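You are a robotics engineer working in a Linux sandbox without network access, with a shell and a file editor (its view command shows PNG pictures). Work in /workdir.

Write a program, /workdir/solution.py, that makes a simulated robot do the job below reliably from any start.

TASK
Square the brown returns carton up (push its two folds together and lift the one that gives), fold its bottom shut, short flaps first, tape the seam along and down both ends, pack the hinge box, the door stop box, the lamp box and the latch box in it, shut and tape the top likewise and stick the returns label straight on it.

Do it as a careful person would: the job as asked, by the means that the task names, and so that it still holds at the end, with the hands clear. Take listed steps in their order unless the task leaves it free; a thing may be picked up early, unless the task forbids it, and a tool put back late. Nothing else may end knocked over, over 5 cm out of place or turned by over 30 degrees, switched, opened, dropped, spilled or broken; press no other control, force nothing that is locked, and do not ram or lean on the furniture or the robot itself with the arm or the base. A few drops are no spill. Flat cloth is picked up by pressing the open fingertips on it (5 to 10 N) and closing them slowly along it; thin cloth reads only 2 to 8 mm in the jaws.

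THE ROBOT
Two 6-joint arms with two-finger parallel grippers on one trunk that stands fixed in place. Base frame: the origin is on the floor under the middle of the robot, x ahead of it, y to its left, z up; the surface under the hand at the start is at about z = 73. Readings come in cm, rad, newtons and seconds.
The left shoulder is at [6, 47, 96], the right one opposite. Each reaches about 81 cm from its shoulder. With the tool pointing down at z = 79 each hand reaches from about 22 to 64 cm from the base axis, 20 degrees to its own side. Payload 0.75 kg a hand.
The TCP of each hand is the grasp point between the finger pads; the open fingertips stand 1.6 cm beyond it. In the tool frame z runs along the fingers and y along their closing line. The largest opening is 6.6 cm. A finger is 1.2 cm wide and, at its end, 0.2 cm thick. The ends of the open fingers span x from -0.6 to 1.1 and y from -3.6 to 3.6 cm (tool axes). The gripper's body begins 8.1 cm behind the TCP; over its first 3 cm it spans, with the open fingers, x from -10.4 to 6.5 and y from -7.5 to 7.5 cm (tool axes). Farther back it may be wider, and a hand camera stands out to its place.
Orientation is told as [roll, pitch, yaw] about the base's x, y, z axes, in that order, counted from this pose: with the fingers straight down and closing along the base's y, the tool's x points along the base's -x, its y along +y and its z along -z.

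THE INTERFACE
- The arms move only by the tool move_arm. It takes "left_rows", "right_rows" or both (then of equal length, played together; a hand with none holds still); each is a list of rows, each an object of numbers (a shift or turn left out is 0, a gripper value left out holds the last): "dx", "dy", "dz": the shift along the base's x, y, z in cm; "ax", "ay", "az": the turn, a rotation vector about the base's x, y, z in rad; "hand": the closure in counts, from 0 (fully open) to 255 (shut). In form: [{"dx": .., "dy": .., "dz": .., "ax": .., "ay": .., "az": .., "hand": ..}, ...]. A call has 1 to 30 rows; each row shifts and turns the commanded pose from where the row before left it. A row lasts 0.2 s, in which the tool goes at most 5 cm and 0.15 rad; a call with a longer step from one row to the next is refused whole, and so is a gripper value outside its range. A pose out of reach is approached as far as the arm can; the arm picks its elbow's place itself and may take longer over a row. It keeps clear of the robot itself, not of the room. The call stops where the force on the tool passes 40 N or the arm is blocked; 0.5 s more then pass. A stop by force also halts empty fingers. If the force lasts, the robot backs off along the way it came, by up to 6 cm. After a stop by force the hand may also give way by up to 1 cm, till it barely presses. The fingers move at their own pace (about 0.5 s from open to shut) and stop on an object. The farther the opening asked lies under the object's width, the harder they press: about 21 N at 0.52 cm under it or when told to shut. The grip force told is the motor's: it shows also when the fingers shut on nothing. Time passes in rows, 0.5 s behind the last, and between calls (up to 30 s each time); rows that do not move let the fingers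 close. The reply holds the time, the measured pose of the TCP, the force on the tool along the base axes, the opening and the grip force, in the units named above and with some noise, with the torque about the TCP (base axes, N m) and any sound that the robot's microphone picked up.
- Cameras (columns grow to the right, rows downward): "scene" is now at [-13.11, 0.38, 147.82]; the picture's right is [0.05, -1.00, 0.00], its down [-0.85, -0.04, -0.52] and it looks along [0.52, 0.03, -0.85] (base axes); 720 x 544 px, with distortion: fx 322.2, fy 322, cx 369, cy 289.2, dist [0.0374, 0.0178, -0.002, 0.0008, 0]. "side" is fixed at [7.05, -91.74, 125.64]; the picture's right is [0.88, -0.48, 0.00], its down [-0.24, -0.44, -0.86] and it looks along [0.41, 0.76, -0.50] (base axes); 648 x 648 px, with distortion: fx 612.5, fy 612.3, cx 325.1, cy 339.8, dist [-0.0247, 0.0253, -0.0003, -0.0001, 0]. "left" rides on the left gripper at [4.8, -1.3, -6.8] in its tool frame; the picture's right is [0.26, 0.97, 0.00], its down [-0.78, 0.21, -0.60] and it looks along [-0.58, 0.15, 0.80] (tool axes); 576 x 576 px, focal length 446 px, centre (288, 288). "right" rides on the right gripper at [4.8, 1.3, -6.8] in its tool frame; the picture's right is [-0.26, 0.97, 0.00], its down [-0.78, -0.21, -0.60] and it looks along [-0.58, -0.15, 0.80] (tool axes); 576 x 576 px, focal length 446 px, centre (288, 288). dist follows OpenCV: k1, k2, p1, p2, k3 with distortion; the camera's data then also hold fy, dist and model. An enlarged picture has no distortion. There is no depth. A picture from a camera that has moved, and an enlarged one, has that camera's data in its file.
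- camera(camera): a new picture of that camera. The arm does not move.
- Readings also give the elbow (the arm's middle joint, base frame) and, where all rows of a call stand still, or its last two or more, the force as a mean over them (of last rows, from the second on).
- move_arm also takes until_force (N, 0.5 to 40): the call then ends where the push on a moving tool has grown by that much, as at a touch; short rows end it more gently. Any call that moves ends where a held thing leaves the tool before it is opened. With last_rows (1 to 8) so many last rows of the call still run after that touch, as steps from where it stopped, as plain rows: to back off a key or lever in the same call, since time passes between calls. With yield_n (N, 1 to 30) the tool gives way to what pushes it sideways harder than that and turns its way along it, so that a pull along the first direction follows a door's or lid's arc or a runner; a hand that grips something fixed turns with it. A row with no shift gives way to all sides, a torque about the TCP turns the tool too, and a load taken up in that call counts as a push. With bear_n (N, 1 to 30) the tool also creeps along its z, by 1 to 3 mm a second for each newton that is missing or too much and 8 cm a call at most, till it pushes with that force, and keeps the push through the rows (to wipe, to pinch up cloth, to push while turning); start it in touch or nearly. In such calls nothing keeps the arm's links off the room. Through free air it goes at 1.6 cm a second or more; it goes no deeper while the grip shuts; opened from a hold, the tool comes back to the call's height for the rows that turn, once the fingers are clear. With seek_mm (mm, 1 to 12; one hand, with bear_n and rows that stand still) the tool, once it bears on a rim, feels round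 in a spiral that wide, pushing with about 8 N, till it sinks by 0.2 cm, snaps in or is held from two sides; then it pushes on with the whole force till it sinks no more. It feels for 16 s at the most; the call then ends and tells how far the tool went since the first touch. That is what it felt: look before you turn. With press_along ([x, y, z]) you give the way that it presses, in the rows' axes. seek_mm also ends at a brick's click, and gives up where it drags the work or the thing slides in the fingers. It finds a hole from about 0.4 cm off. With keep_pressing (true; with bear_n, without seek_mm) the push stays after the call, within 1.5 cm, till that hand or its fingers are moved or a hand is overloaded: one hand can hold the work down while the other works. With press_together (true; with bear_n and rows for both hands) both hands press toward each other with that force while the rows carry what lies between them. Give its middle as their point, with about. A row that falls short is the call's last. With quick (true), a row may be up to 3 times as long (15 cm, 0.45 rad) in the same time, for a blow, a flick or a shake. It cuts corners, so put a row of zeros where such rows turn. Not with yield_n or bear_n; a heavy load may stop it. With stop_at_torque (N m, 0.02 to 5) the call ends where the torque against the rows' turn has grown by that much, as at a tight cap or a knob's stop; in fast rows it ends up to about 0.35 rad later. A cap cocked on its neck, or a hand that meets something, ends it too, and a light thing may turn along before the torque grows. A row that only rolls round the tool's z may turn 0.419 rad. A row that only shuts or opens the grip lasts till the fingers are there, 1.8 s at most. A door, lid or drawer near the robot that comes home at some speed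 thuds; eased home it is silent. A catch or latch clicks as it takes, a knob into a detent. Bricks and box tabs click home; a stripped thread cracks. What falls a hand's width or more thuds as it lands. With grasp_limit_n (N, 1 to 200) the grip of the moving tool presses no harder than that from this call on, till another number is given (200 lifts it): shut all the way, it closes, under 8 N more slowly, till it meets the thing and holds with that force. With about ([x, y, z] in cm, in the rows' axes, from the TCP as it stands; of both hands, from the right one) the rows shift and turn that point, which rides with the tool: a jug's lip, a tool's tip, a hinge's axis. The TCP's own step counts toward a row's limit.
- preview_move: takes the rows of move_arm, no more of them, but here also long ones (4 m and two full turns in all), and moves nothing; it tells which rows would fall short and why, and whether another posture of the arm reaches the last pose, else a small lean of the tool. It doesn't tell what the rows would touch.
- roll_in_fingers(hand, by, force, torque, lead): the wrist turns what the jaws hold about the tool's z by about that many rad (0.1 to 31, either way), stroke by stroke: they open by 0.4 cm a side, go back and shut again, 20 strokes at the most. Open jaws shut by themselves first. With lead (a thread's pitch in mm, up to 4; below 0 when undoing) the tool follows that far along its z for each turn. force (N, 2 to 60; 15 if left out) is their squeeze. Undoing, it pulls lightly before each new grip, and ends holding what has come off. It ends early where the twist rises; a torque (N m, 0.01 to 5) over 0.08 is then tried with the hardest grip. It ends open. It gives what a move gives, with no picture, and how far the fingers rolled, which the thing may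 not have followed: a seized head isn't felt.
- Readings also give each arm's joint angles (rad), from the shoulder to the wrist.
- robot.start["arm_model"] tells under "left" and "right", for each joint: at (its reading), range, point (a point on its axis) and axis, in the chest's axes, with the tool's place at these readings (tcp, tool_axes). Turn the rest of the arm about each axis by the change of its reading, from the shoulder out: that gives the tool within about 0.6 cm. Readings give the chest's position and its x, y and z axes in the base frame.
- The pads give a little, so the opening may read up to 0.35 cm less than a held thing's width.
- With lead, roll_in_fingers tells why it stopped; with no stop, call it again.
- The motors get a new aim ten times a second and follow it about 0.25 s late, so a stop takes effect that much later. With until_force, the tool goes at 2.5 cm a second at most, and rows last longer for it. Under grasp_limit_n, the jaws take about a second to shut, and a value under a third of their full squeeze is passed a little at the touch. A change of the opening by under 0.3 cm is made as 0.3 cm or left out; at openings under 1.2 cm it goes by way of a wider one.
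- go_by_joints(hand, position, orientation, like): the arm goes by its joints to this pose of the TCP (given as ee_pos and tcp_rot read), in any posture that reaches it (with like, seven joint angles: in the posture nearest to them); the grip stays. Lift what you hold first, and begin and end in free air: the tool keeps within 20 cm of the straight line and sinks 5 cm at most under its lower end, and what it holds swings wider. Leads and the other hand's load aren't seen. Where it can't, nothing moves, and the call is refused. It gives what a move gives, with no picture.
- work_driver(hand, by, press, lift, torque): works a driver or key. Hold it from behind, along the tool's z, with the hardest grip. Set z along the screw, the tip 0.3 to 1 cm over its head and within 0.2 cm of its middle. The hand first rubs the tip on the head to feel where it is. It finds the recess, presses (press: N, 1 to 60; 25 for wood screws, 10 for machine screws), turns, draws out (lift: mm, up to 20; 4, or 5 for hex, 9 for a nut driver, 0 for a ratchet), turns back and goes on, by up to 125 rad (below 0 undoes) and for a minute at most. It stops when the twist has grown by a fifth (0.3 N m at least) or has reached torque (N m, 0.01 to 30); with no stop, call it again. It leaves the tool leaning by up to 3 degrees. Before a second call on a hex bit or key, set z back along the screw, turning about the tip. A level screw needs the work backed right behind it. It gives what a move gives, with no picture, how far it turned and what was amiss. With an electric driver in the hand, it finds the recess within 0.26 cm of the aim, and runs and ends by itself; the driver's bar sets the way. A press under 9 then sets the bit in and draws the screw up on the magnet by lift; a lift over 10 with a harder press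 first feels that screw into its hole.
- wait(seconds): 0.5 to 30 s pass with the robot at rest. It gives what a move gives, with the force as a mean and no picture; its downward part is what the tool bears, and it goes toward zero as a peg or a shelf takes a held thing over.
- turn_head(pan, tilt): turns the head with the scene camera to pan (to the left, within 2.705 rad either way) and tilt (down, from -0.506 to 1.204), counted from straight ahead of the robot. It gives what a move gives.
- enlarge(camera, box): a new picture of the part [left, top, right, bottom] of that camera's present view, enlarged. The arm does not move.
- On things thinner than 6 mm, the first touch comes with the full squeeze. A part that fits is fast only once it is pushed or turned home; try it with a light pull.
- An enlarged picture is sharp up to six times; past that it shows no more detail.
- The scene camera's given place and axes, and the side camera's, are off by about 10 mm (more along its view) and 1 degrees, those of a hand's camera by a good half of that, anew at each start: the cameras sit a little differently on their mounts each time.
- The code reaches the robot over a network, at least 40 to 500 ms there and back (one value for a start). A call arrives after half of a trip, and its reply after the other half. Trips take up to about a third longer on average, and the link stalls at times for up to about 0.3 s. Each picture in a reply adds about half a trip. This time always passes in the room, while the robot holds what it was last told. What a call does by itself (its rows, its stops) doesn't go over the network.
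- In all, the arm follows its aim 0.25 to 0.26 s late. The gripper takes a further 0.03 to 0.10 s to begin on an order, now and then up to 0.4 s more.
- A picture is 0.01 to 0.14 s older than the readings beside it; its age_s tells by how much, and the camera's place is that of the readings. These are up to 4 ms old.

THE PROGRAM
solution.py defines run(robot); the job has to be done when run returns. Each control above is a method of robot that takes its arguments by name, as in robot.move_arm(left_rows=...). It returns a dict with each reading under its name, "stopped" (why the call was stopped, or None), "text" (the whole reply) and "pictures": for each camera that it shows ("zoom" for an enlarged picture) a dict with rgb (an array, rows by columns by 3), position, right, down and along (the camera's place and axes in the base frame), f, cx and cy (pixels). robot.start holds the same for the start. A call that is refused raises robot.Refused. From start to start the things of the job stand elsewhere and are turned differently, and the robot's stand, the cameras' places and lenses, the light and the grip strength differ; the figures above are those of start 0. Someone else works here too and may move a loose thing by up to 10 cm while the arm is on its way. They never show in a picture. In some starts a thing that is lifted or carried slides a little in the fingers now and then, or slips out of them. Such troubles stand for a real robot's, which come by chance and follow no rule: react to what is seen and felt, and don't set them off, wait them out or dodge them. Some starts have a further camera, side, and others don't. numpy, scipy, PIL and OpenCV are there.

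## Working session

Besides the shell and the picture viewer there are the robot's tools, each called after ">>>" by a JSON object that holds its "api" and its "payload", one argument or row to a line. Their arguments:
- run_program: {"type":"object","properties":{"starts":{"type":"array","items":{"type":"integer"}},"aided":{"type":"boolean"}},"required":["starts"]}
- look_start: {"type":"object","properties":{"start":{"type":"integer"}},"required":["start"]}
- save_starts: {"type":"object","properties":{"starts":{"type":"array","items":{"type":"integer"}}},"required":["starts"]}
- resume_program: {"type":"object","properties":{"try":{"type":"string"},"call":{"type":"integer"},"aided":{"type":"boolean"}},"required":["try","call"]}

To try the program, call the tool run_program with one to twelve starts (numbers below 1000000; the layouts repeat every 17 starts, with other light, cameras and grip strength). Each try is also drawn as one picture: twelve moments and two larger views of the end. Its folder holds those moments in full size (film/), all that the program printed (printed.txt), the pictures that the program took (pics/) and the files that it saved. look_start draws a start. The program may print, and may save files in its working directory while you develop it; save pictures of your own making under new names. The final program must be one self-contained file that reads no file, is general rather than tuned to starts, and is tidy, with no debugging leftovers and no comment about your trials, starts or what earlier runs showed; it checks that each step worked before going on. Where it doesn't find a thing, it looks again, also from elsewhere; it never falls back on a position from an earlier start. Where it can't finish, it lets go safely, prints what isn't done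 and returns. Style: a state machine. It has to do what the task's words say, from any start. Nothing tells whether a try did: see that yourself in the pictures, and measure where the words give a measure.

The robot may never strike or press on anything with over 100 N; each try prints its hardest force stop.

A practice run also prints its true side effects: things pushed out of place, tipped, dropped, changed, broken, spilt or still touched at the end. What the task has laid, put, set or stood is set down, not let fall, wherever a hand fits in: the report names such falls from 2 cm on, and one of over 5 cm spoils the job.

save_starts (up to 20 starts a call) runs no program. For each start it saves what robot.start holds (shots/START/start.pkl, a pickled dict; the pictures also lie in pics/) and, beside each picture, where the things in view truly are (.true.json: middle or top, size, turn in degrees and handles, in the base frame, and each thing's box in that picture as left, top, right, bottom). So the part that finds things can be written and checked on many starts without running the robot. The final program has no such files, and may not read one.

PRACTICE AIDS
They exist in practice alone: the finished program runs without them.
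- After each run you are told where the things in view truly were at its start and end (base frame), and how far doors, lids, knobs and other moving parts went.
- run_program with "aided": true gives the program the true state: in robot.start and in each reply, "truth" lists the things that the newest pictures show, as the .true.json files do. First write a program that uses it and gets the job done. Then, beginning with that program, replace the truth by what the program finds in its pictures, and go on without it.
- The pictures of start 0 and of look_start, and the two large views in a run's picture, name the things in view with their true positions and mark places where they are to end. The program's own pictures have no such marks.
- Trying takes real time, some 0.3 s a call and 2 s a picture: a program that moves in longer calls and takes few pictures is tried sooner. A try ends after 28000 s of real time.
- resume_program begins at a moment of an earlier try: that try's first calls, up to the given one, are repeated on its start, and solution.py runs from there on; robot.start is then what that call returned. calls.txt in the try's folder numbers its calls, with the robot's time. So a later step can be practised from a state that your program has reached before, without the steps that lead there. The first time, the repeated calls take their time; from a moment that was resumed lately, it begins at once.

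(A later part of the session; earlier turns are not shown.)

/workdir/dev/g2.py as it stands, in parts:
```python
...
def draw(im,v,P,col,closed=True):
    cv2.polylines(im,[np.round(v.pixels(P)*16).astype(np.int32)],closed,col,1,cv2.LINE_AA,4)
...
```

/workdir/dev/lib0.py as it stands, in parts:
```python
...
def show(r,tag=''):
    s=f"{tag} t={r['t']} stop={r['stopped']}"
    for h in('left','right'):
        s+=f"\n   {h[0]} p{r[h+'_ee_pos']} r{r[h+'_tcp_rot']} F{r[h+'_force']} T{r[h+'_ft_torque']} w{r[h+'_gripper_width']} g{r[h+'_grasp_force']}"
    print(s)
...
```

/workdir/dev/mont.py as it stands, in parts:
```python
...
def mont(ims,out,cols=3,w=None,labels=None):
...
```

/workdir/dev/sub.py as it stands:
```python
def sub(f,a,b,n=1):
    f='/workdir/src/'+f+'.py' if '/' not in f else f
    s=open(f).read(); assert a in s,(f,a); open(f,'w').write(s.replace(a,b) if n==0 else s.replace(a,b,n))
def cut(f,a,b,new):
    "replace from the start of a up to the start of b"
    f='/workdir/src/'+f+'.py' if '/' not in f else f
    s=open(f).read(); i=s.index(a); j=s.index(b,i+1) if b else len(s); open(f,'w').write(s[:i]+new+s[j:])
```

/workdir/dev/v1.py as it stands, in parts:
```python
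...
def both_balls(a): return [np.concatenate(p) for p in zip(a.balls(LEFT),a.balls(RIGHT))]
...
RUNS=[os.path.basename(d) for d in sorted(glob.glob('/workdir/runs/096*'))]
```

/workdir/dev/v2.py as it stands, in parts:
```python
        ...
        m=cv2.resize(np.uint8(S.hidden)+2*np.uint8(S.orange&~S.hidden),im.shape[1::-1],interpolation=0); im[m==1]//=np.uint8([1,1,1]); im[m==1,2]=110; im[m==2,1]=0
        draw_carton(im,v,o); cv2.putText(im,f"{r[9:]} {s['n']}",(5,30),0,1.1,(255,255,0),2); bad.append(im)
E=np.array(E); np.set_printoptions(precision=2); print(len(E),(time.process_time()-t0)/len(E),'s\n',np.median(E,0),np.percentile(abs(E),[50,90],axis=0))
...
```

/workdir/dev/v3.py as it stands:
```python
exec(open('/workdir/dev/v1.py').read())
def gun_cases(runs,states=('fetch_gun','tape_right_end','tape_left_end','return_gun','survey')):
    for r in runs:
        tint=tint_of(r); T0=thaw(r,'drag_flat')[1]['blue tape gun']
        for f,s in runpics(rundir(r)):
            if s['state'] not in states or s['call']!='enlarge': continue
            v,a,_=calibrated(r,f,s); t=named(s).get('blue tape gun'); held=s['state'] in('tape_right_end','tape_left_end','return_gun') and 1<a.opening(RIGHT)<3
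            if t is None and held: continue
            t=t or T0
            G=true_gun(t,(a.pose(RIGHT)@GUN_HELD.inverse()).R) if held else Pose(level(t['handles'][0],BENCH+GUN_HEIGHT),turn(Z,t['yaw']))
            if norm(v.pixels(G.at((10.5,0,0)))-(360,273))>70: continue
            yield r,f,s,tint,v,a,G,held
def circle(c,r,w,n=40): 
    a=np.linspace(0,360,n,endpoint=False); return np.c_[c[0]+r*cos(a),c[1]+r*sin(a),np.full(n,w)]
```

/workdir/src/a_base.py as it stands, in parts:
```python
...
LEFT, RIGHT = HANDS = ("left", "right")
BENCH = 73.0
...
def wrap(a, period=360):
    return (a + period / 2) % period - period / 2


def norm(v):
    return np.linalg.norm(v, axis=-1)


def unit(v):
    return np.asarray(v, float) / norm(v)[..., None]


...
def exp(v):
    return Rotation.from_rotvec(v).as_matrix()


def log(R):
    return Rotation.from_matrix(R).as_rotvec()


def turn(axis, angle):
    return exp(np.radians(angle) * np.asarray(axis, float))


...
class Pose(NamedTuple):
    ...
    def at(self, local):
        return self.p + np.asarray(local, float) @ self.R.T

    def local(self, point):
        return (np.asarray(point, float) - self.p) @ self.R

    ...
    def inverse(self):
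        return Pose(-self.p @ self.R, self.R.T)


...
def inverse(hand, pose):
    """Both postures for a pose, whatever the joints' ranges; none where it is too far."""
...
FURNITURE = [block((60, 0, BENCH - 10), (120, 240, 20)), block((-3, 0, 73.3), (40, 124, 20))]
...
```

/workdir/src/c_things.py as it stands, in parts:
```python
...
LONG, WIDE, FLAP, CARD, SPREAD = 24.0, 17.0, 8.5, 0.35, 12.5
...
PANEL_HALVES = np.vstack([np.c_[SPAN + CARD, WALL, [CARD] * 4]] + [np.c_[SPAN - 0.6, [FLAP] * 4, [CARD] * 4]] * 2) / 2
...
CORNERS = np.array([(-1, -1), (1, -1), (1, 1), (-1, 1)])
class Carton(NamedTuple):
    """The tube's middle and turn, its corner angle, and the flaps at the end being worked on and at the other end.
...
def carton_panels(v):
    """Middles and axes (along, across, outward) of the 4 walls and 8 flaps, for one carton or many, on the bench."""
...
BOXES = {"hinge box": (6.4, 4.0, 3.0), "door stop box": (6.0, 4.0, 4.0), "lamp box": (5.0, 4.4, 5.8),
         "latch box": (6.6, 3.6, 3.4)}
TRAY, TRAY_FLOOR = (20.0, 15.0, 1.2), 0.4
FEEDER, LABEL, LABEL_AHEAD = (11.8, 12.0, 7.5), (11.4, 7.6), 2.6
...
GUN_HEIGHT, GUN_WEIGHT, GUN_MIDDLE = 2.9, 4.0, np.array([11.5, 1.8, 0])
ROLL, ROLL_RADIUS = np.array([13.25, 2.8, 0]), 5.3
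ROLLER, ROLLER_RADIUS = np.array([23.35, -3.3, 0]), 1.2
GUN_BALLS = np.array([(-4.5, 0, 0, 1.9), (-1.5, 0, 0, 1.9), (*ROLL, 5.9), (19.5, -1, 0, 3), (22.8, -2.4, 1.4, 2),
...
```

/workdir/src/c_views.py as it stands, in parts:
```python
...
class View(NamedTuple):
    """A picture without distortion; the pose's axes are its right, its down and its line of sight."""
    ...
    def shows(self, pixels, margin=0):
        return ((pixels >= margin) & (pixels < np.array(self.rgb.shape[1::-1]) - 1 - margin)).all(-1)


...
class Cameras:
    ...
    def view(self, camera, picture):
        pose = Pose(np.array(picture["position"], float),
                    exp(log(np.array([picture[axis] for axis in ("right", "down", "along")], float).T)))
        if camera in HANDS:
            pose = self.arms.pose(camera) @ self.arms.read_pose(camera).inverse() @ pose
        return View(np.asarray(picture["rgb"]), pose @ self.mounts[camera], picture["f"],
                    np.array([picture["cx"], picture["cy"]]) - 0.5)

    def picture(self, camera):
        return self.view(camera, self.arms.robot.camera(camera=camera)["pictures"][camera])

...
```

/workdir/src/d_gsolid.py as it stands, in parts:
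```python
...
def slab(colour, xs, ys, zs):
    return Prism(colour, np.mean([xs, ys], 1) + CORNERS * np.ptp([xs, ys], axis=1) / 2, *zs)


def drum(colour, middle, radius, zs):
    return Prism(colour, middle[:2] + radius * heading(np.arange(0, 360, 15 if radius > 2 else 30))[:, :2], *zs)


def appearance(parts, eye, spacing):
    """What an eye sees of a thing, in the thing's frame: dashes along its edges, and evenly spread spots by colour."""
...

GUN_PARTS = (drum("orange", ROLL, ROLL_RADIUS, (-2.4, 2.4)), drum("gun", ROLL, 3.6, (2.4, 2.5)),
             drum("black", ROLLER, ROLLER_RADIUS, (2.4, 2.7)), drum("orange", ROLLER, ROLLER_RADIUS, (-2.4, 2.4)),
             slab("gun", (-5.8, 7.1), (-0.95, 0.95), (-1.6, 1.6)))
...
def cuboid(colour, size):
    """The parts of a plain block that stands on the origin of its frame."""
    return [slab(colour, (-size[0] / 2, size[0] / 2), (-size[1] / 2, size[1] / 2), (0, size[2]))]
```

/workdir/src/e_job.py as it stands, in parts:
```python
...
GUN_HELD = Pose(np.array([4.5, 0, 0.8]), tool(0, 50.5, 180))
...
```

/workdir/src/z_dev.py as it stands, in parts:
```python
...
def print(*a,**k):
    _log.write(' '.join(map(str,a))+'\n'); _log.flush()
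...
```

View /workdir/v/a.png

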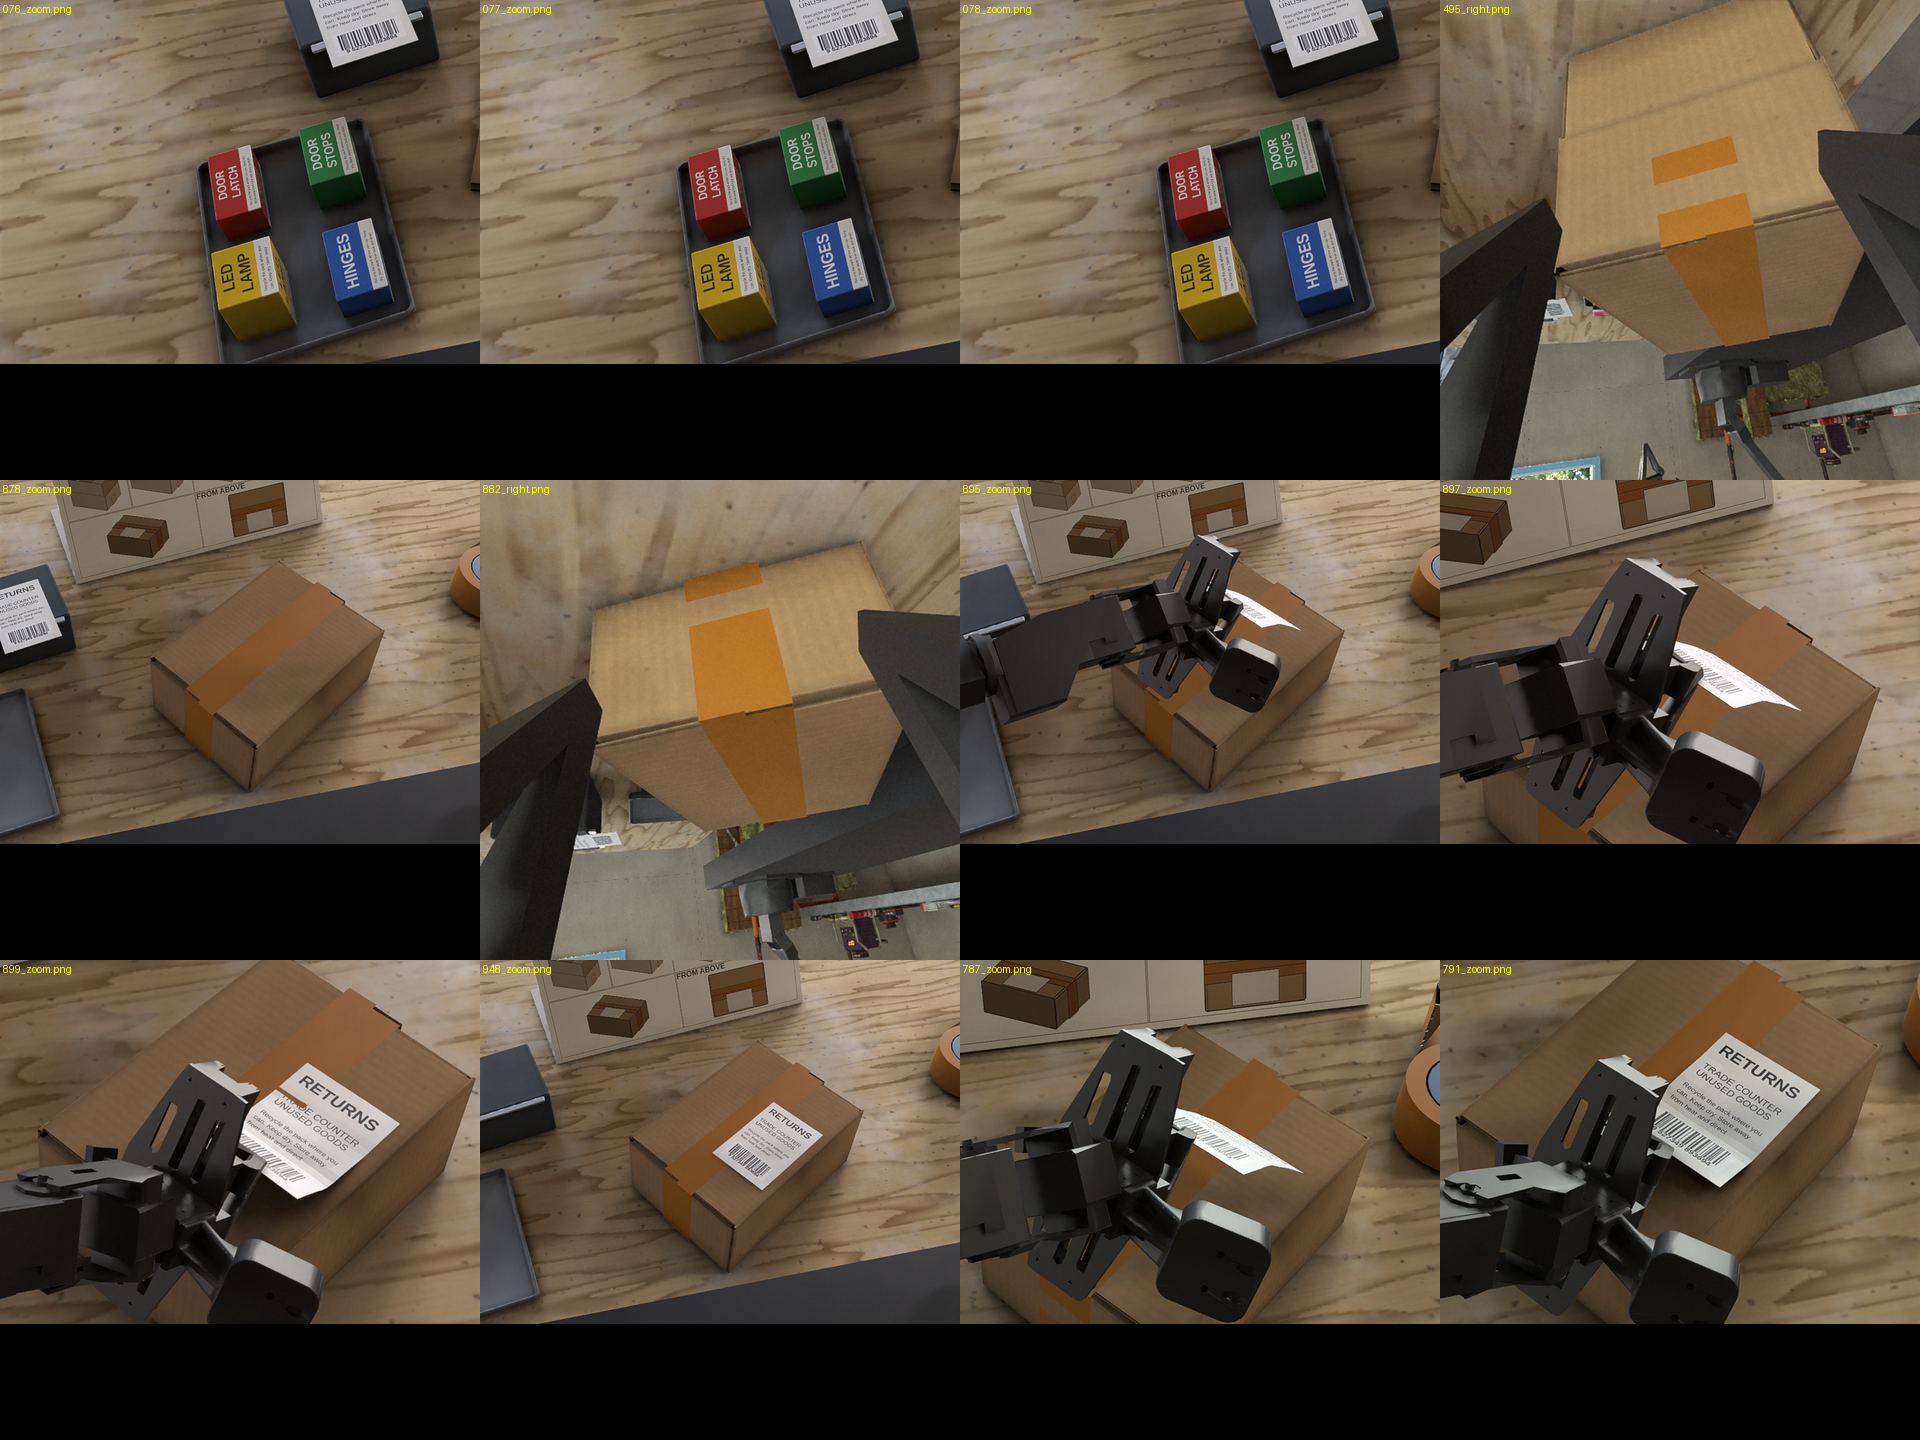

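```bash
cd /workdir; cat > src/d_fit.py <<'E'


# ---------------------------------------------------------------- fitting shapes to pictures

SIGMAS = COARSE, MEDIUM, FINE = 3, 1.3, 0.3


def hues(rgb):
    """Red against green, green against blue, and brightness, all in logarithms, which shadows hardly change."""
    r, g, b = cv2.split(np.log(rgb.astype(np.float32) + 3))
    return np.stack([r - g, g - b, (r + g + b) / 3], -1)


def blur(image, sigma):
    return cv2.GaussianBlur(np.float32(image), (0, 0), sigma)


def widen(mask, by):
    return cv2.dilate(np.uint8(mask), np.ones((2 * by + 1,) * 2, np.uint8)) > 0


def ramp(value, low, high):
    return np.clip((value - low) / (high - low), 0, 1)


def sample(image, pixels):
    return cv2.remap(image, np.float32(pixels), None, cv2.INTER_LINEAR)


class Sight:
    """A picture's colours, counted from those of the bench, and where the robot is in the way."""

    def __init__(self, view, tint, card, balls):
        small = cv2.resize(view.rgb, None, fx=0.5, fy=0.5, interpolation=cv2.INTER_AREA)
        self.view = view = View(small, view.pose, view.f / 2, (view.centre - 0.5) / 2)
        red, warm, light = cv2.split(hues(blur(small, 0.8)) - tint)
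        blue = ramp(-warm, 0.33, 0.43)
        grey = np.maximum(ramp(-warm, 0.1, 0.18) * ramp(-red, -0.1, 0) * (1 - blue), ramp(-light, 1.5, 1.8))
        self.shades = {
            "blue": blue, "green": ramp(-red, 0.3, 0.5) * (warm > -0.1), "red": ramp(red - warm, 0.4, 0.7),
            "yellow": ramp(warm - 2 * red, 0.4, 0.65) * (red > -0.2), "grey": grey,
            "white": grey * ramp(light, -0.15, 0.15), "dark": grey * ramp(-light, 0, 0.2),
            "orange": ramp(red + 0.11 * np.minimum(light, -0.3), card + 0.02, card + 0.07) * (light > -1.4) * (warm > 0),
            "brown": ramp(red, card - 0.06, card - 0.02)}
        self.vivid = sum(self.shades[colour] for colour in BOX_COLOURS.values()) > 0.5
        self.red, self.dim = red, light < -2.2
        screen = np.zeros(small.shape[:2], np.uint8)
        for centre, radius in zip(*balls):
            depth = view.pose.local(centre)[2]
            if depth > 5:
                cv2.circle(screen, view.pixels(centre).astype(int), int(view.f * (1.2 * radius + 1) / depth), 1, -1)
        ledge = FURNITURE[1].pose.at(np.c_[CORNERS * FURNITURE[1].half[:2], [FURNITURE[1].half[2]] * 4])
        cv2.fillConvexPoly(screen, view.pixels(np.maximum(ledge, (5, -62, 0)) + X).astype(np.int32), 1)
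        metal = (red < -0.065) | (warm < -0.1) | (red < 0.04) & (light < -0.9)
        self.hidden = widen((screen > 0) & metal & ~self.vivid, 2)

    def edges(self, where):
        """How clear an edge each pixel lies on, as a vector at twice the angle of its normal."""
        logs = np.log(blur(self.view.rgb, 0.6) + 12)
        channels = np.stack([logs.mean(-1), 2.5 * blur(logs[..., 0] - logs[..., 1], 0.7)], -1)
        dy, dx = np.gradient(channels, axis=(0, 1))
        a, b, energy = (blur(v.sum(-1), 0.6) for v in (dx * dx - dy * dy, 2 * dx * dy, dx * dx + dy * dy))
        return np.stack([a, b], -1) * (blur(widen(where, 3), 1) / (2.5 * blur(energy, 2.5) + 0.03 ** 2))[..., None]


class Tally(NamedTuple):
    """For each shape: its colours' votes and its area in view, in square cm, and its cm of edge found and in view."""
    votes: np.ndarray
    area: np.ndarray
    found: np.ndarray
    length: np.ndarray

    @property
    def worth(self):
        return 0.4 * self.votes + self.found - 0.2 * self.length

    @property
    def quality(self):
        """From about 0 for a shape that is not there to 1 for one whose colours and edges all show."""
        return float(min(self.votes[0] / (self.area[0] + 3), 1.3 * self.found[0] / (self.length[0] + 3)))


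class Fit:
    """Scores shapes by the edges found along their lines, and by the votes of the pixels that their faces cover."""

    def __init__(self, sight, where, unseen, rng):
        self.view, self.rng = sight.view, rng
        maps = np.dstack([sight.edges(where), ~unseen])
        self.maps = {sigma: blur(maps, sigma) * np.float32([*[np.hypot(1, sigma / 1.2) ** 0.7] * 2, 1]) for sigma in SIGMAS}

    def scale(self, points):
        return self.view.f / self.view.pose.local(points)[..., 2].mean()

    def support(self, points, steps, weights, sigma):
        """The cm of edge found, and the cm in view, along short steps at the points of each shape."""
        pixels = self.view.pixels(points)
        dx, dy = np.moveaxis(self.view.pixels(points + steps) - pixels, -1, 0)
        a, b, seen = cv2.split(sample(self.maps[sigma], pixels))
        length = np.hypot(dx, dy) + 1e-6
        weights = weights * seen * length / self.scale(points)
        return (weights * (a * (dy * dy - dx * dx) - 2 * b * dx * dy) / length ** 2).sum(-1), weights.sum(-1)

    def climb(self, score, start, spread, sigmas, count):
        """Draws trials round a guess and closes in on the best ones."""
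        free = np.flatnonzero(spread)
        best, mean, shape = start, start, np.diag(np.asarray(spread, float)[free] ** 2)
        for sigma in sigmas:
            trials = np.tile(mean, (count, 1))
            trials[2:, free] += self.rng.normal(size=(count - 2, len(free))) @ np.linalg.cholesky(shape).T
            trials[1] = best
            elite = trials[np.argsort(-score(trials, sigma))[:count // 7]]
            steps = (elite - mean)[:, free]
            best, mean = elite[0], elite.mean(0)
            shape = 0.25 * shape + 0.75 * (0.5 * steps.T @ steps / len(steps) + 0.5 * np.cov(steps.T))
        return best


def unlikeliness(off, doubts):
    return np.log1p((off / (np.asarray(doubts) + 1e-6)) ** 2 / 2).sum(-1)


class CartonFit(Fit):
    def __init__(self, sight, rng):
        brown, covered = sight.shades["brown"], sight.shades["orange"] > 0.5
        super().__init__(sight, blur(brown, 1.5) > 0.6, sight.hidden | widen(covered | sight.vivid, 3), rng)
        sure = ~(sight.hidden | covered | sight.vivid | sight.dim | (sight.shades["white"] > 0.5))
        self.votes = cv2.resize(np.float32(np.dstack([(2 * brown - 1) * sure, sure])), None, fx=0.5, fy=0.5,
                                interpolation=cv2.INTER_AREA)

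    def cover(self, faces):
        """The votes and the area, in square cm, under each carton's faces."""
        sums = []
        for polygons in np.round((self.view.pixels(faces) / 2 - 0.25) * 16).astype(np.int32):
            mask = np.zeros(self.votes.shape[:2], np.uint8)
            for polygon in polygons:
                cv2.fillConvexPoly(mask, polygon, 1, cv2.LINE_8, 4)
            sums.append(np.array(cv2.mean(self.votes, mask)[:2]) * cv2.countNonZero(mask))
        return np.transpose(sums) * (2 / self.scale(faces)) ** 2

    def tally(self, cartons, sigma, count=6):
        """The panels may hide one another's edges, and a fold shows as an edge only as far as it is bent."""
        middles, frames = carton_panels(cartons)
        weights = np.ones((len(cartons), 12, 4))
        weights[:, :4, 1::2], weights[:, 4:, 0] = 0.5, 0
        weights[:, :4, 2], weights[:, :4, 0] = ramp(abs(cartons[:, 5:9]), 0, 40), ramp(abs(cartons[:, 9:]), 0, 40)
        facing = (frames[..., 2] * unit(self.view.pose.p - middles)).sum(-1)
        middles = middles + frames[..., 2] * (CARD / 4 * np.clip(4 * facing, -1, 1))[..., None]
        weights[..., 1:] *= ramp(abs(facing), 0.02, 0.16)[..., None]
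        corners = middles[..., None, :] + (CORNERS * PANEL_HALVES[:, None, :2]) @ np.swapaxes(frames[..., :2], -1, -2)
        steps = np.repeat((np.roll(corners, -1, -2) - corners)[..., None, :] / count, count, -2)
        points = (corners[..., None, :] + (np.arange(count)[:, None] + 0.5) * steps).reshape(len(cartons), -1, 3)
        weights = np.repeat(weights.reshape(len(cartons), -1), count, -1)
        used = weights.any(0)
        points, steps, weights = points[:, used], steps.reshape(points.shape)[:, used], weights[:, used]
        into = np.float32(np.swapaxes(frames, -1, -2))
        eye = into @ np.float32(self.view.pose.p - middles)[..., None]
        rays = into @ np.swapaxes(np.float32(points - self.view.pose.p), -1, -2)[:, None]
        behind = (eye[..., 2, :] + rays[..., 2, :]) * np.sign(eye[..., 2, :]) < -0.28
        share = -eye[..., 2, :] / np.where(behind, rays[..., 2, :], 1)
        for axis in (0, 1):
            behind &= abs(eye[..., axis, :] + share * rays[..., axis, :]) < np.float32(PANEL_HALVES[:, axis, None])
        return Tally(*self.cover(corners), *self.support(points, steps, weights * ~behind.any(1), sigma))

    def refine(self, guess, doubts):
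        """The carton that fits best, where each of its numbers may be off by about its doubt, and its tally."""
        guess = np.array(guess)

        def score(cartons, sigma):
            crossed = np.minimum(cartons[:, 5:7].max(1) - 20, 82 - cartons[:, 7:9].min(1))
            impossible = np.maximum([crossed, cartons[:, 5:7].max(1) - 91, 2 * (2 - cartons[:, 4])], 0).sum(0)
            return self.tally(cartons, sigma).worth - 2 * impossible - 8 * unlikeliness(cartons - guess, doubts)

        best = self.climb(score, guess, doubts * (np.arange(13) < 5), [COARSE] * 6, 120)
        for sigma, spread in ((MEDIUM, [0.6, 0.6, 2, 2, 2] + [4] * 8), (FINE, [0.15, 0.15, 0.5, 0.7, 0.7] + [1.5] * 8)):
            for flap in 5 + np.flatnonzero(doubts[5:]):
                trials = np.tile(best, (70, 1))
                trials[1:, flap] = np.linspace(-30, 140, 69)
                best = trials[np.argmax(score(trials, MEDIUM))]
            best = self.climb(score, best, np.minimum(doubts, spread), [sigma] * 6, 120)
        return Carton(*best), self.tally(best[None], FINE)
E
python3 - <<'E'
s=open('/workdir/src/d_gsolid.py').read()
s=s[:s.index('GUN_PARTS')].replace('def drum(colour, middle, radius, zs):','''def cuboid(colour, size, ahead=0.0, foot=0.0):
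    return slab(colour, (ahead - size[0] / 2, ahead + size[0] / 2), (-size[1] / 2, size[1] / 2), (foot, foot + size[2]))


def drum(colour, middle, radius, zs):''')+'''GUN_PARTS = (drum("orange", ROLL, ROLL_RADIUS, (-2.4, 2.4)), drum("blue", ROLL, 3.6, (2.4, 2.5)),
             drum("grey", ROLLER, ROLLER_RADIUS, (2.4, 2.7)), drum("orange", ROLLER, ROLLER_RADIUS, (-2.4, 2.4)),
             slab("blue", (-5.8, 7.1), (-0.95, 0.95), (-1.6, 1.6)))
LABEL_PARTS = (cuboid("white", (*LABEL, 0.05), 0, -0.05), cuboid("dark", FEEDER, LABEL_AHEAD, -0.05 - FEEDER[2]))


class SolidFit(Fit):
    """Fits a rigid thing; pixels of the colours that may lie on it or before it count neither for nor against."""

    def __init__(self, sight, parts, rng, tolerated=(), spacing=0.7):
        shades = {part.colour: sight.shades[part.colour] for part in parts}
        super().__init__(sight, sum(shades.values()) > 0.5, sight.hidden, rng)
        self.parts, self.spacing, self.votes = parts, spacing, {}
        for colour, shade in shades.items():
            sure = ~sight.hidden * np.clip(1 - sum(sight.shades[c] for c in tolerated if c != colour), shade, 1)
            self.votes[colour] = {sigma: blur(np.dstack([(2 * shade - 1) * sure, sure]), sigma) for sigma in SIGMAS}

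    def looks(self, pose, spacing):
        return appearance(self.parts, pose.local(self.view.pose.p), spacing)

    def cover(self, spots, places, turns, spacing, sigma):
        return sum(sample(self.votes[colour][sigma], self.view.pixels(places[:, None] + points @ np.swapaxes(turns, -1, -2))).sum(1)
                   for colour, points in spots.items()).T * spacing ** 2

    def tally(self, looks, places, turns, sigma):
        (points, steps, spots), into = looks, np.swapaxes(turns, -1, -2)
        return Tally(*self.cover(spots, places, turns, self.spacing, sigma),
                     *self.support(places[:, None] + points @ into, steps @ into, 1, sigma))

    def search(self, height, yaws, count=3):
        """The best few poses, well apart, of the thing anywhere on the bench in the picture."""
        spacing, rated = 2 * self.spacing, []
        places = np.moveaxis(np.mgrid[20:75:spacing, -85:75:spacing, height:height + 1], 0, -1).reshape(-1, 3)
        places = places[self.view.shows(self.view.pixels(places))]
        for yaw in yaws if len(places) else ():
            spots = self.looks(Pose(places.mean(0), turn(Z, yaw)), spacing)[2]
            votes = self.cover(spots, places, turn(Z, yaw), spacing, COARSE)[0]
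            rated += [(votes[i], places[i], yaw) for i in np.argsort(-votes)[:8]]
        poses = []
        for _, place, yaw in sorted(rated, key=lambda r: -r[0]):
            if all(norm(place - p) > 3 or abs(wrap(yaw - a)) > 35 for p, a in poses):
                poses.append((place, yaw))
        return [Pose(place, turn(Z, yaw)) for place, yaw in poses[:count]]

    def refine(self, guess, doubts, pivot=np.zeros(3)):
        """The pose that fits best, shifted along and turned about the guess's axes, and its tally."""
        def poses(x):
            turns = guess.R @ exp(np.radians(x[:, 3:]))
            return guess.at(pivot + x[:, :3]) - turns @ pivot, turns

        best, doubts = np.zeros(6), np.array(doubts, float)
        for sigma, spread in zip(SIGMAS, (doubts, [0.4] * 3 + [2] * 3, [0.12] * 3 + [0.6] * 3)):
            pose = Pose(*(a[0] for a in poses(best[None])))
            looks = self.looks(pose, self.spacing)
            best = self.climb(lambda x, sigma: self.tally(looks, *poses(x), sigma).worth - 2 * unlikeliness(x, doubts),
                              best, np.minimum(doubts, spread), [sigma] * 7, 100)
        return Pose(*(a[0] for a in poses(best[None]))), self.tally(looks, *poses(best[None]), FINE)
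'''
open('/workdir/src/d_gsolid.py','w').write(s)
s=open('/workdir/src/c_things.py').read()
s=s.replace('TRAY, TRAY_FLOOR =','BOX_COLOURS = dict(zip(BOXES, ("blue", "green", "yellow", "red")))\nTRAY, TRAY_FLOOR =')
open('/workdir/src/c_things.py','w').write(s)
E
echo > src/d_look.py
cat > /tmp/a.py <<'E'
exec(open('/workdir/dev/v3.py').read())
rng=np.random.default_rng(0); np.set_printoptions(precision=2)
C=[]
for r,f,s,tint,v,a,G,held in list(gun_cases(RUNS))[::3]:
    S=Sight(v,tint,.12,both_balls(a)); F=SolidFit(S,GUN_PARTS,rng,('white',)); C.append([F,G,held,r,s['n']])
print(len(C))
names='ru rv R lo hi hub hubw cu cv cw h0 h1 hy hlo hhi'.split(); x0=np.array([13.25,2.8,5.3,-2.4,2.4,3.6,2.5,23.35,-3.3,2.7,-5.8,7.1,.95,-1.6,1.6])
def parts(x):
    ru,rv,R,lo,hi,hub,hubw,cu,cv,cw,h0,h1,hy,hlo,hhi=x; A,B=np.array([ru,rv,0]),np.array([cu,cv,0])
    return (drum('orange',A,R,(lo,hi)),drum('blue',A,hub,(hubw-.1,hubw)),drum('grey',B,1.2,(2.4,cw)),drum('orange',B,1.2,(-2.4,2.4)),slab('blue',(h0,h1),(-hy,hy),(hlo,hhi)))
def total(x,P):
    t=0
    for (F,*_),G in zip(C,P): F.parts=parts(x); T=F.tally(F.looks(G,.7),G.p[None],G.R[None],FINE); t+=(T.found-.35*T.length)[0]
    return t/len(C)
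x=x0.copy()
for it in range(3):
    P=[]; E=[]
    for F,G,held,*_ in C:
        F.parts=parts(x); o,T=F.refine(G,(.3,.3,.3,1,1,1) if held else(.3,.3,0,0,0,1),np.array([10.,0,0])); P.append(o); E.append([*G.local(o.at((9,0,0)))-(9,0,0),*np.degrees(log(G.R.T@o.R)),T.quality,held])
    E=np.array(E)
    for h in(0,1): print('held' if h else 'bench',np.median(E[E[:,7]==h],0),E[E[:,7]==h].std(0))
    for i in range(len(x)):
        ds=np.array([-.16,-.08,0,.08,.16])*(1.5 if it==0 else 1); x[i]+=ds[np.argmax([total(x+d*np.eye(len(x))[i],P) for d in ds])]
    print(dict(zip(names,x.round(2).tolist())),total(x,P))
E
time python3 /tmp/a.py
```

```text
75
bench [-0.15 -0.21  0.    0.    0.    0.64  0.54  0.  ] [0.27 0.84 0.   0.   0.   0.89 0.12 0.  ]
held [-0.15 -0.03  0.05  0.07 -0.33  0.42  0.57  1.  ] [0.12 0.1  0.06 0.97 0.43 0.58 0.08 0.  ]
{'ru': 13.25, 'rv': 2.8, 'R': 5.42, 'lo': -2.4, 'hi': 2.4, 'hub': 3.6, 'hubw': 2.5, 'cu': 23.59, 'cv': -3.3, 'cw': 2.7, 'h0': -5.56, 'h1': 7.1, 'hy': 0.83, 'hlo': -1.72, 'hhi': 1.6} 20.27677135603168
bench [-0.15 -0.23  0.    0.    0.    0.32  0.54  0.  ] [0.27 0.84 0.   0.   0.   0.89 0.12 0.  ]
held [-0.13  0.07  0.05  0.01  0.01  0.47  0.56  1.  ] [0.12 0.12 0.06 0.93 0.3  0.44 0.1  0.  ]
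{'ru': 13.25, 'rv': 2.8, 'R': 5.42, 'lo': -2.4, 'hi': 2.4, 'hub': 3.68, 'hubw': 2.42, 'cu': 23.67, 'cv': -3.3, 'cw': 2.62, 'h0': -5.56, 'h1': 7.18, 'hy': 0.75, 'hlo': -1.8, 'hhi': 1.6} 26.12247340004308
bench [-0.14 -0.23  0.    0.    0.    0.06  0.54  0.  ] [0.27 0.84 0.   0.   0.   0.89 0.12 0.  ]
held [-0.15  0.09  0.07 -0.06  0.06  0.46  0.58  1.  ] [0.13 0.14 0.06 0.97 0.28 0.34 0.11 0.  ]
{'ru': 13.25, 'rv': 2.8, 'R': 5.42, 'lo': -2.4, 'hi': 2.4, 'hub': 3.68, 'hubw': 2.42, 'cu': 23.75, 'cv': -3.3, 'cw': 2.54, 'h0': -5.64, 'h1': 7.26, 'hy': 0.75, 'hlo': -1.8, 'hhi': 1.52} 27.559677682320938
real	1m6.904s
user	1m5.901s
sys	0m0.960s
```

```bash
cd /workdir; python3 - <<'E'
exec(open('/workdir/dev/sub.py').read())
sub('c_things','np.array([13.25, 2.8, 0]), 5.3','np.array([13.1, 2.8, 0]), 5.4')
sub('c_things','np.array([23.35, -3.3, 0])','np.array([23.5, -3.3, 0])')
sub('d_gsolid','drum("blue", ROLL, 3.6, (2.4, 2.5))','drum("blue", ROLL, 3.65, (2.4, 2.45))')
sub('d_gsolid','(2.4, 2.7)','(2.4, 2.6)')
sub('d_gsolid','(-5.8, 7.1), (-0.95, 0.95), (-1.6, 1.6)','(-5.7, 7.1), (-0.8, 0.8), (-1.7, 1.55)')
E
cat > dev/v4.py <<'E'
exec(open('/workdir/dev/v3.py').read())
rng=np.random.default_rng(0); np.set_printoptions(precision=2); E=[]; ims=[]; H=[]; t0=time.process_time()
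for r,f,s,tint,v,a,G,held in gun_cases(RUNS):
    S=Sight(v,tint,.12,both_balls(a)); F=SolidFit(S,GUN_PARTS,rng,('white',))
    if held:
        hand=a.pose(RIGHT); g=hand@GUN_HELD.inverse(); o,T=F.refine(g,(1,.3,1,2,5,3),GUN_HELD.p); h=o.inverse()@hand; H.append([*h.p,*np.degrees(log(GUN_HELD.R@h.R.T))])
    else:
        o,T=max((F.refine(g,(1,1,0,0,0,6),ROLL) for g in F.search(BENCH+GUN_HEIGHT,range(-180,180,15))),key=lambda b:b[1].worth)
    e=[*(G.local(o.at(ROLLER if held else(4.8,0,0)))-(ROLLER if held else(4.8,0,0))),*np.degrees(log(G.R.T@o.R)),T.quality,held]; E.append(e)
    if max(abs(np.array(e[:6]))/[.6,.6,.4,4,2,2.5])>1 or T.quality<.3:
        print(r[9:],s['n'],s['state'],np.array(e)); im=v.rgb.copy(); p,st_,_=F.looks(o,.7)
        for q,d in zip(p,st_): draw(im,v,o.at([q-d/2,q+d/2]),(0,255,0),False)
        cv2.putText(im,f"{r[9:]} {s['n']}",(5,30),0,1.1,(255,255,0),2); ims.append(im)
E=np.array(E); print(len(E),(time.process_time()-t0)/len(E))
for h in(0,1): print(np.percentile(E[E[:,7]==h],[5,50,95],axis=0))
print(np.percentile(H,[5,50,95],axis=0))
mont(ims[:12],'/workdir/v/a.png',4,450)
E
python3 dev/v4.py
```

```text
10 242 fetch_gun [-0.63 -0.8   0.    0.    0.   -7.66  0.4   0.  ]
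10 289 tape_left_end [-1.95  2.1  -5.18  0.66 12.28  5.55  0.36  1.  ]
10 687 tape_left_end [-1.    0.71 -5.17  2.19 11.77  1.78  0.12  1.  ]
10 702 return_gun [ 0.03  0.13  0.42 -2.97 -0.7   0.98  0.37  1.  ]
11 377 fetch_gun [ 0.05 -0.67  0.    0.    0.    0.53  0.68  0.  ]
11 406 tape_right_end [-0.18 -0.12  0.46 -1.95 -0.8  -0.31  0.56  1.  ]
11 444 fetch_gun [ 0.44 -1.53  0.    0.    0.    0.46  0.66  0.  ]
11 510 fetch_gun [ 0.71 -2.31  0.    0.    0.   -0.19  0.64  0.  ]
11 577 fetch_gun [ 0.38 -2.29  0.    0.    0.   -0.71  0.66  0.  ]
11 641 fetch_gun [ 0.39 -2.54  0.    0.    0.   -3.49  0.66  0.  ]
11 707 fetch_gun [ 0.77 -3.    0.    0.    0.   -4.01  0.64  0.  ]
11 775 fetch_gun [ 0.91 -3.33  0.    0.    0.   -2.82  0.67  0.  ]
11 801 tape_right_end [-0.13 -0.09  0.41 -1.88 -0.32  0.23  0.53  1.  ]
12 299 fetch_gun [ 0.2  -1.17  0.    0.    0.    3.33  0.56  0.  ]
12 363 fetch_gun [ 0.16 -1.92  0.    0.    0.    3.49  0.56  0.  ]
12 425 fetch_gun [ 0.42 -2.4   0.    0.    0.    3.89  0.57  0.  ]
12 516 fetch_gun [ 0.38 -3.22  0.    0.    0.    4.62  0.57  0.  ]
12 588 fetch_gun [ 0.75 -3.36  0.    0.    0.    4.29  0.58  0.  ]
13 280 fetch_gun [ 0.13 -0.21  0.    0.    0.    0.53  0.27  0.  ]
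13 331 fetch_gun [ 0.51 -1.05  0.    0.    0.    2.22  0.36  0.  ]
13 345 tape_right_end [ 0.09  0.91 -0.6   3.02  1.16  2.19  0.77  1.  ]
13 386 fetch_gun [ 0.88 -1.46  0.    0.    0.    2.23  0.34  0.  ]
13 510 tape_right_end [ 0.07  0.66 -0.04 -0.6   0.48  1.89  0.76  1.  ]
13 512 tape_right_end [ 0.39  1.3  -0.36 -0.41  1.    3.24  0.55  1.  ]
13 651 tape_right_end [ 0.13  0.87 -0.4   0.76  0.91  2.25  0.76  1.  ]
13 684 tape_left_end [ 0.8   0.58 -0.23  1.47 -0.95  0.73  0.65  1.  ]
13 686 tape_left_end [ 0.72 -0.04 -0.24 -0.13 -0.21  0.81  0.66  1.  ]
13 697 return_gun [ 0.1  -0.04  0.27 -1.22 -0.83  1.06  0.23  1.  ]
13 1020 tape_right_end [ 0.13  0.73 -0.04 -0.85  0.12  1.45  0.5   1.  ]
13 1050 tape_left_end [-0.45  3.71 -5.93 -0.47 16.26  9.98  0.27  1.  ]
13 1063 return_gun [ 0.12  0.12  0.65 -2.72 -1.37  1.2   0.3   1.  ]
5 277 tape_left_end [ 0.48  0.69  0.04  0.61 -0.87  1.07  0.67  1.  ]
5 290 return_gun [ 0.1  -0.24  0.42 -1.14 -0.62  0.66  0.65  1.  ]
5 642 fetch_gun [-0.17 -0.61  0.    0.    0.   -0.28  0.4   0.  ]
5 693 tape_left_end [ 0.2   0.34  0.41 -0.2  -0.75  0.83  0.55  1.  ]
9 296 tape_right_end [-0.25  0.06  0.45 -1.93 -0.67  0.44  0.52  1.  ]
9 331 return_gun [ 0.15 -0.01  0.49 -1.69 -0.76  1.1   0.52  1.  ]
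9 644 fetch_gun [ 0.11 -0.82  0.    0.    0.    1.57  0.55  0.  ]
9 688 tape_left_end [ 0.8   0.65  0.09 -1.15 -0.57  0.96  0.62  1.  ]
9 702 return_gun [ 0.1  -0.09  0.45 -1.22 -0.73  1.08  0.52  1.  ]
223 0.22959477227354258
[[-0.23 -2.88  0.    0.    0.   -2.29  0.32  0.  ]
 [ 0.04 -0.26  0.    0.    0.    0.23  0.51  0.  ]
 [ 0.74 -0.1   0.    0.    0.    3.45  0.66  0.  ]]
[[-0.21 -0.12 -0.28 -1.71 -0.76 -0.27  0.48  1.  ]
 [-0.02  0.13  0.09 -0.13 -0.1   0.42  0.59  1.  ]
 [ 0.39  0.67  0.41  1.75  0.59  1.45  0.74  1.  ]]
[[  3.12  -0.1   -1.1   -0.6  -14.85  -1.67]
 [  3.96   0.02  -0.66  -0.02  -1.35  -0.54]
 [  5.42   0.2   -0.05   0.49   2.11   0.85]]
```

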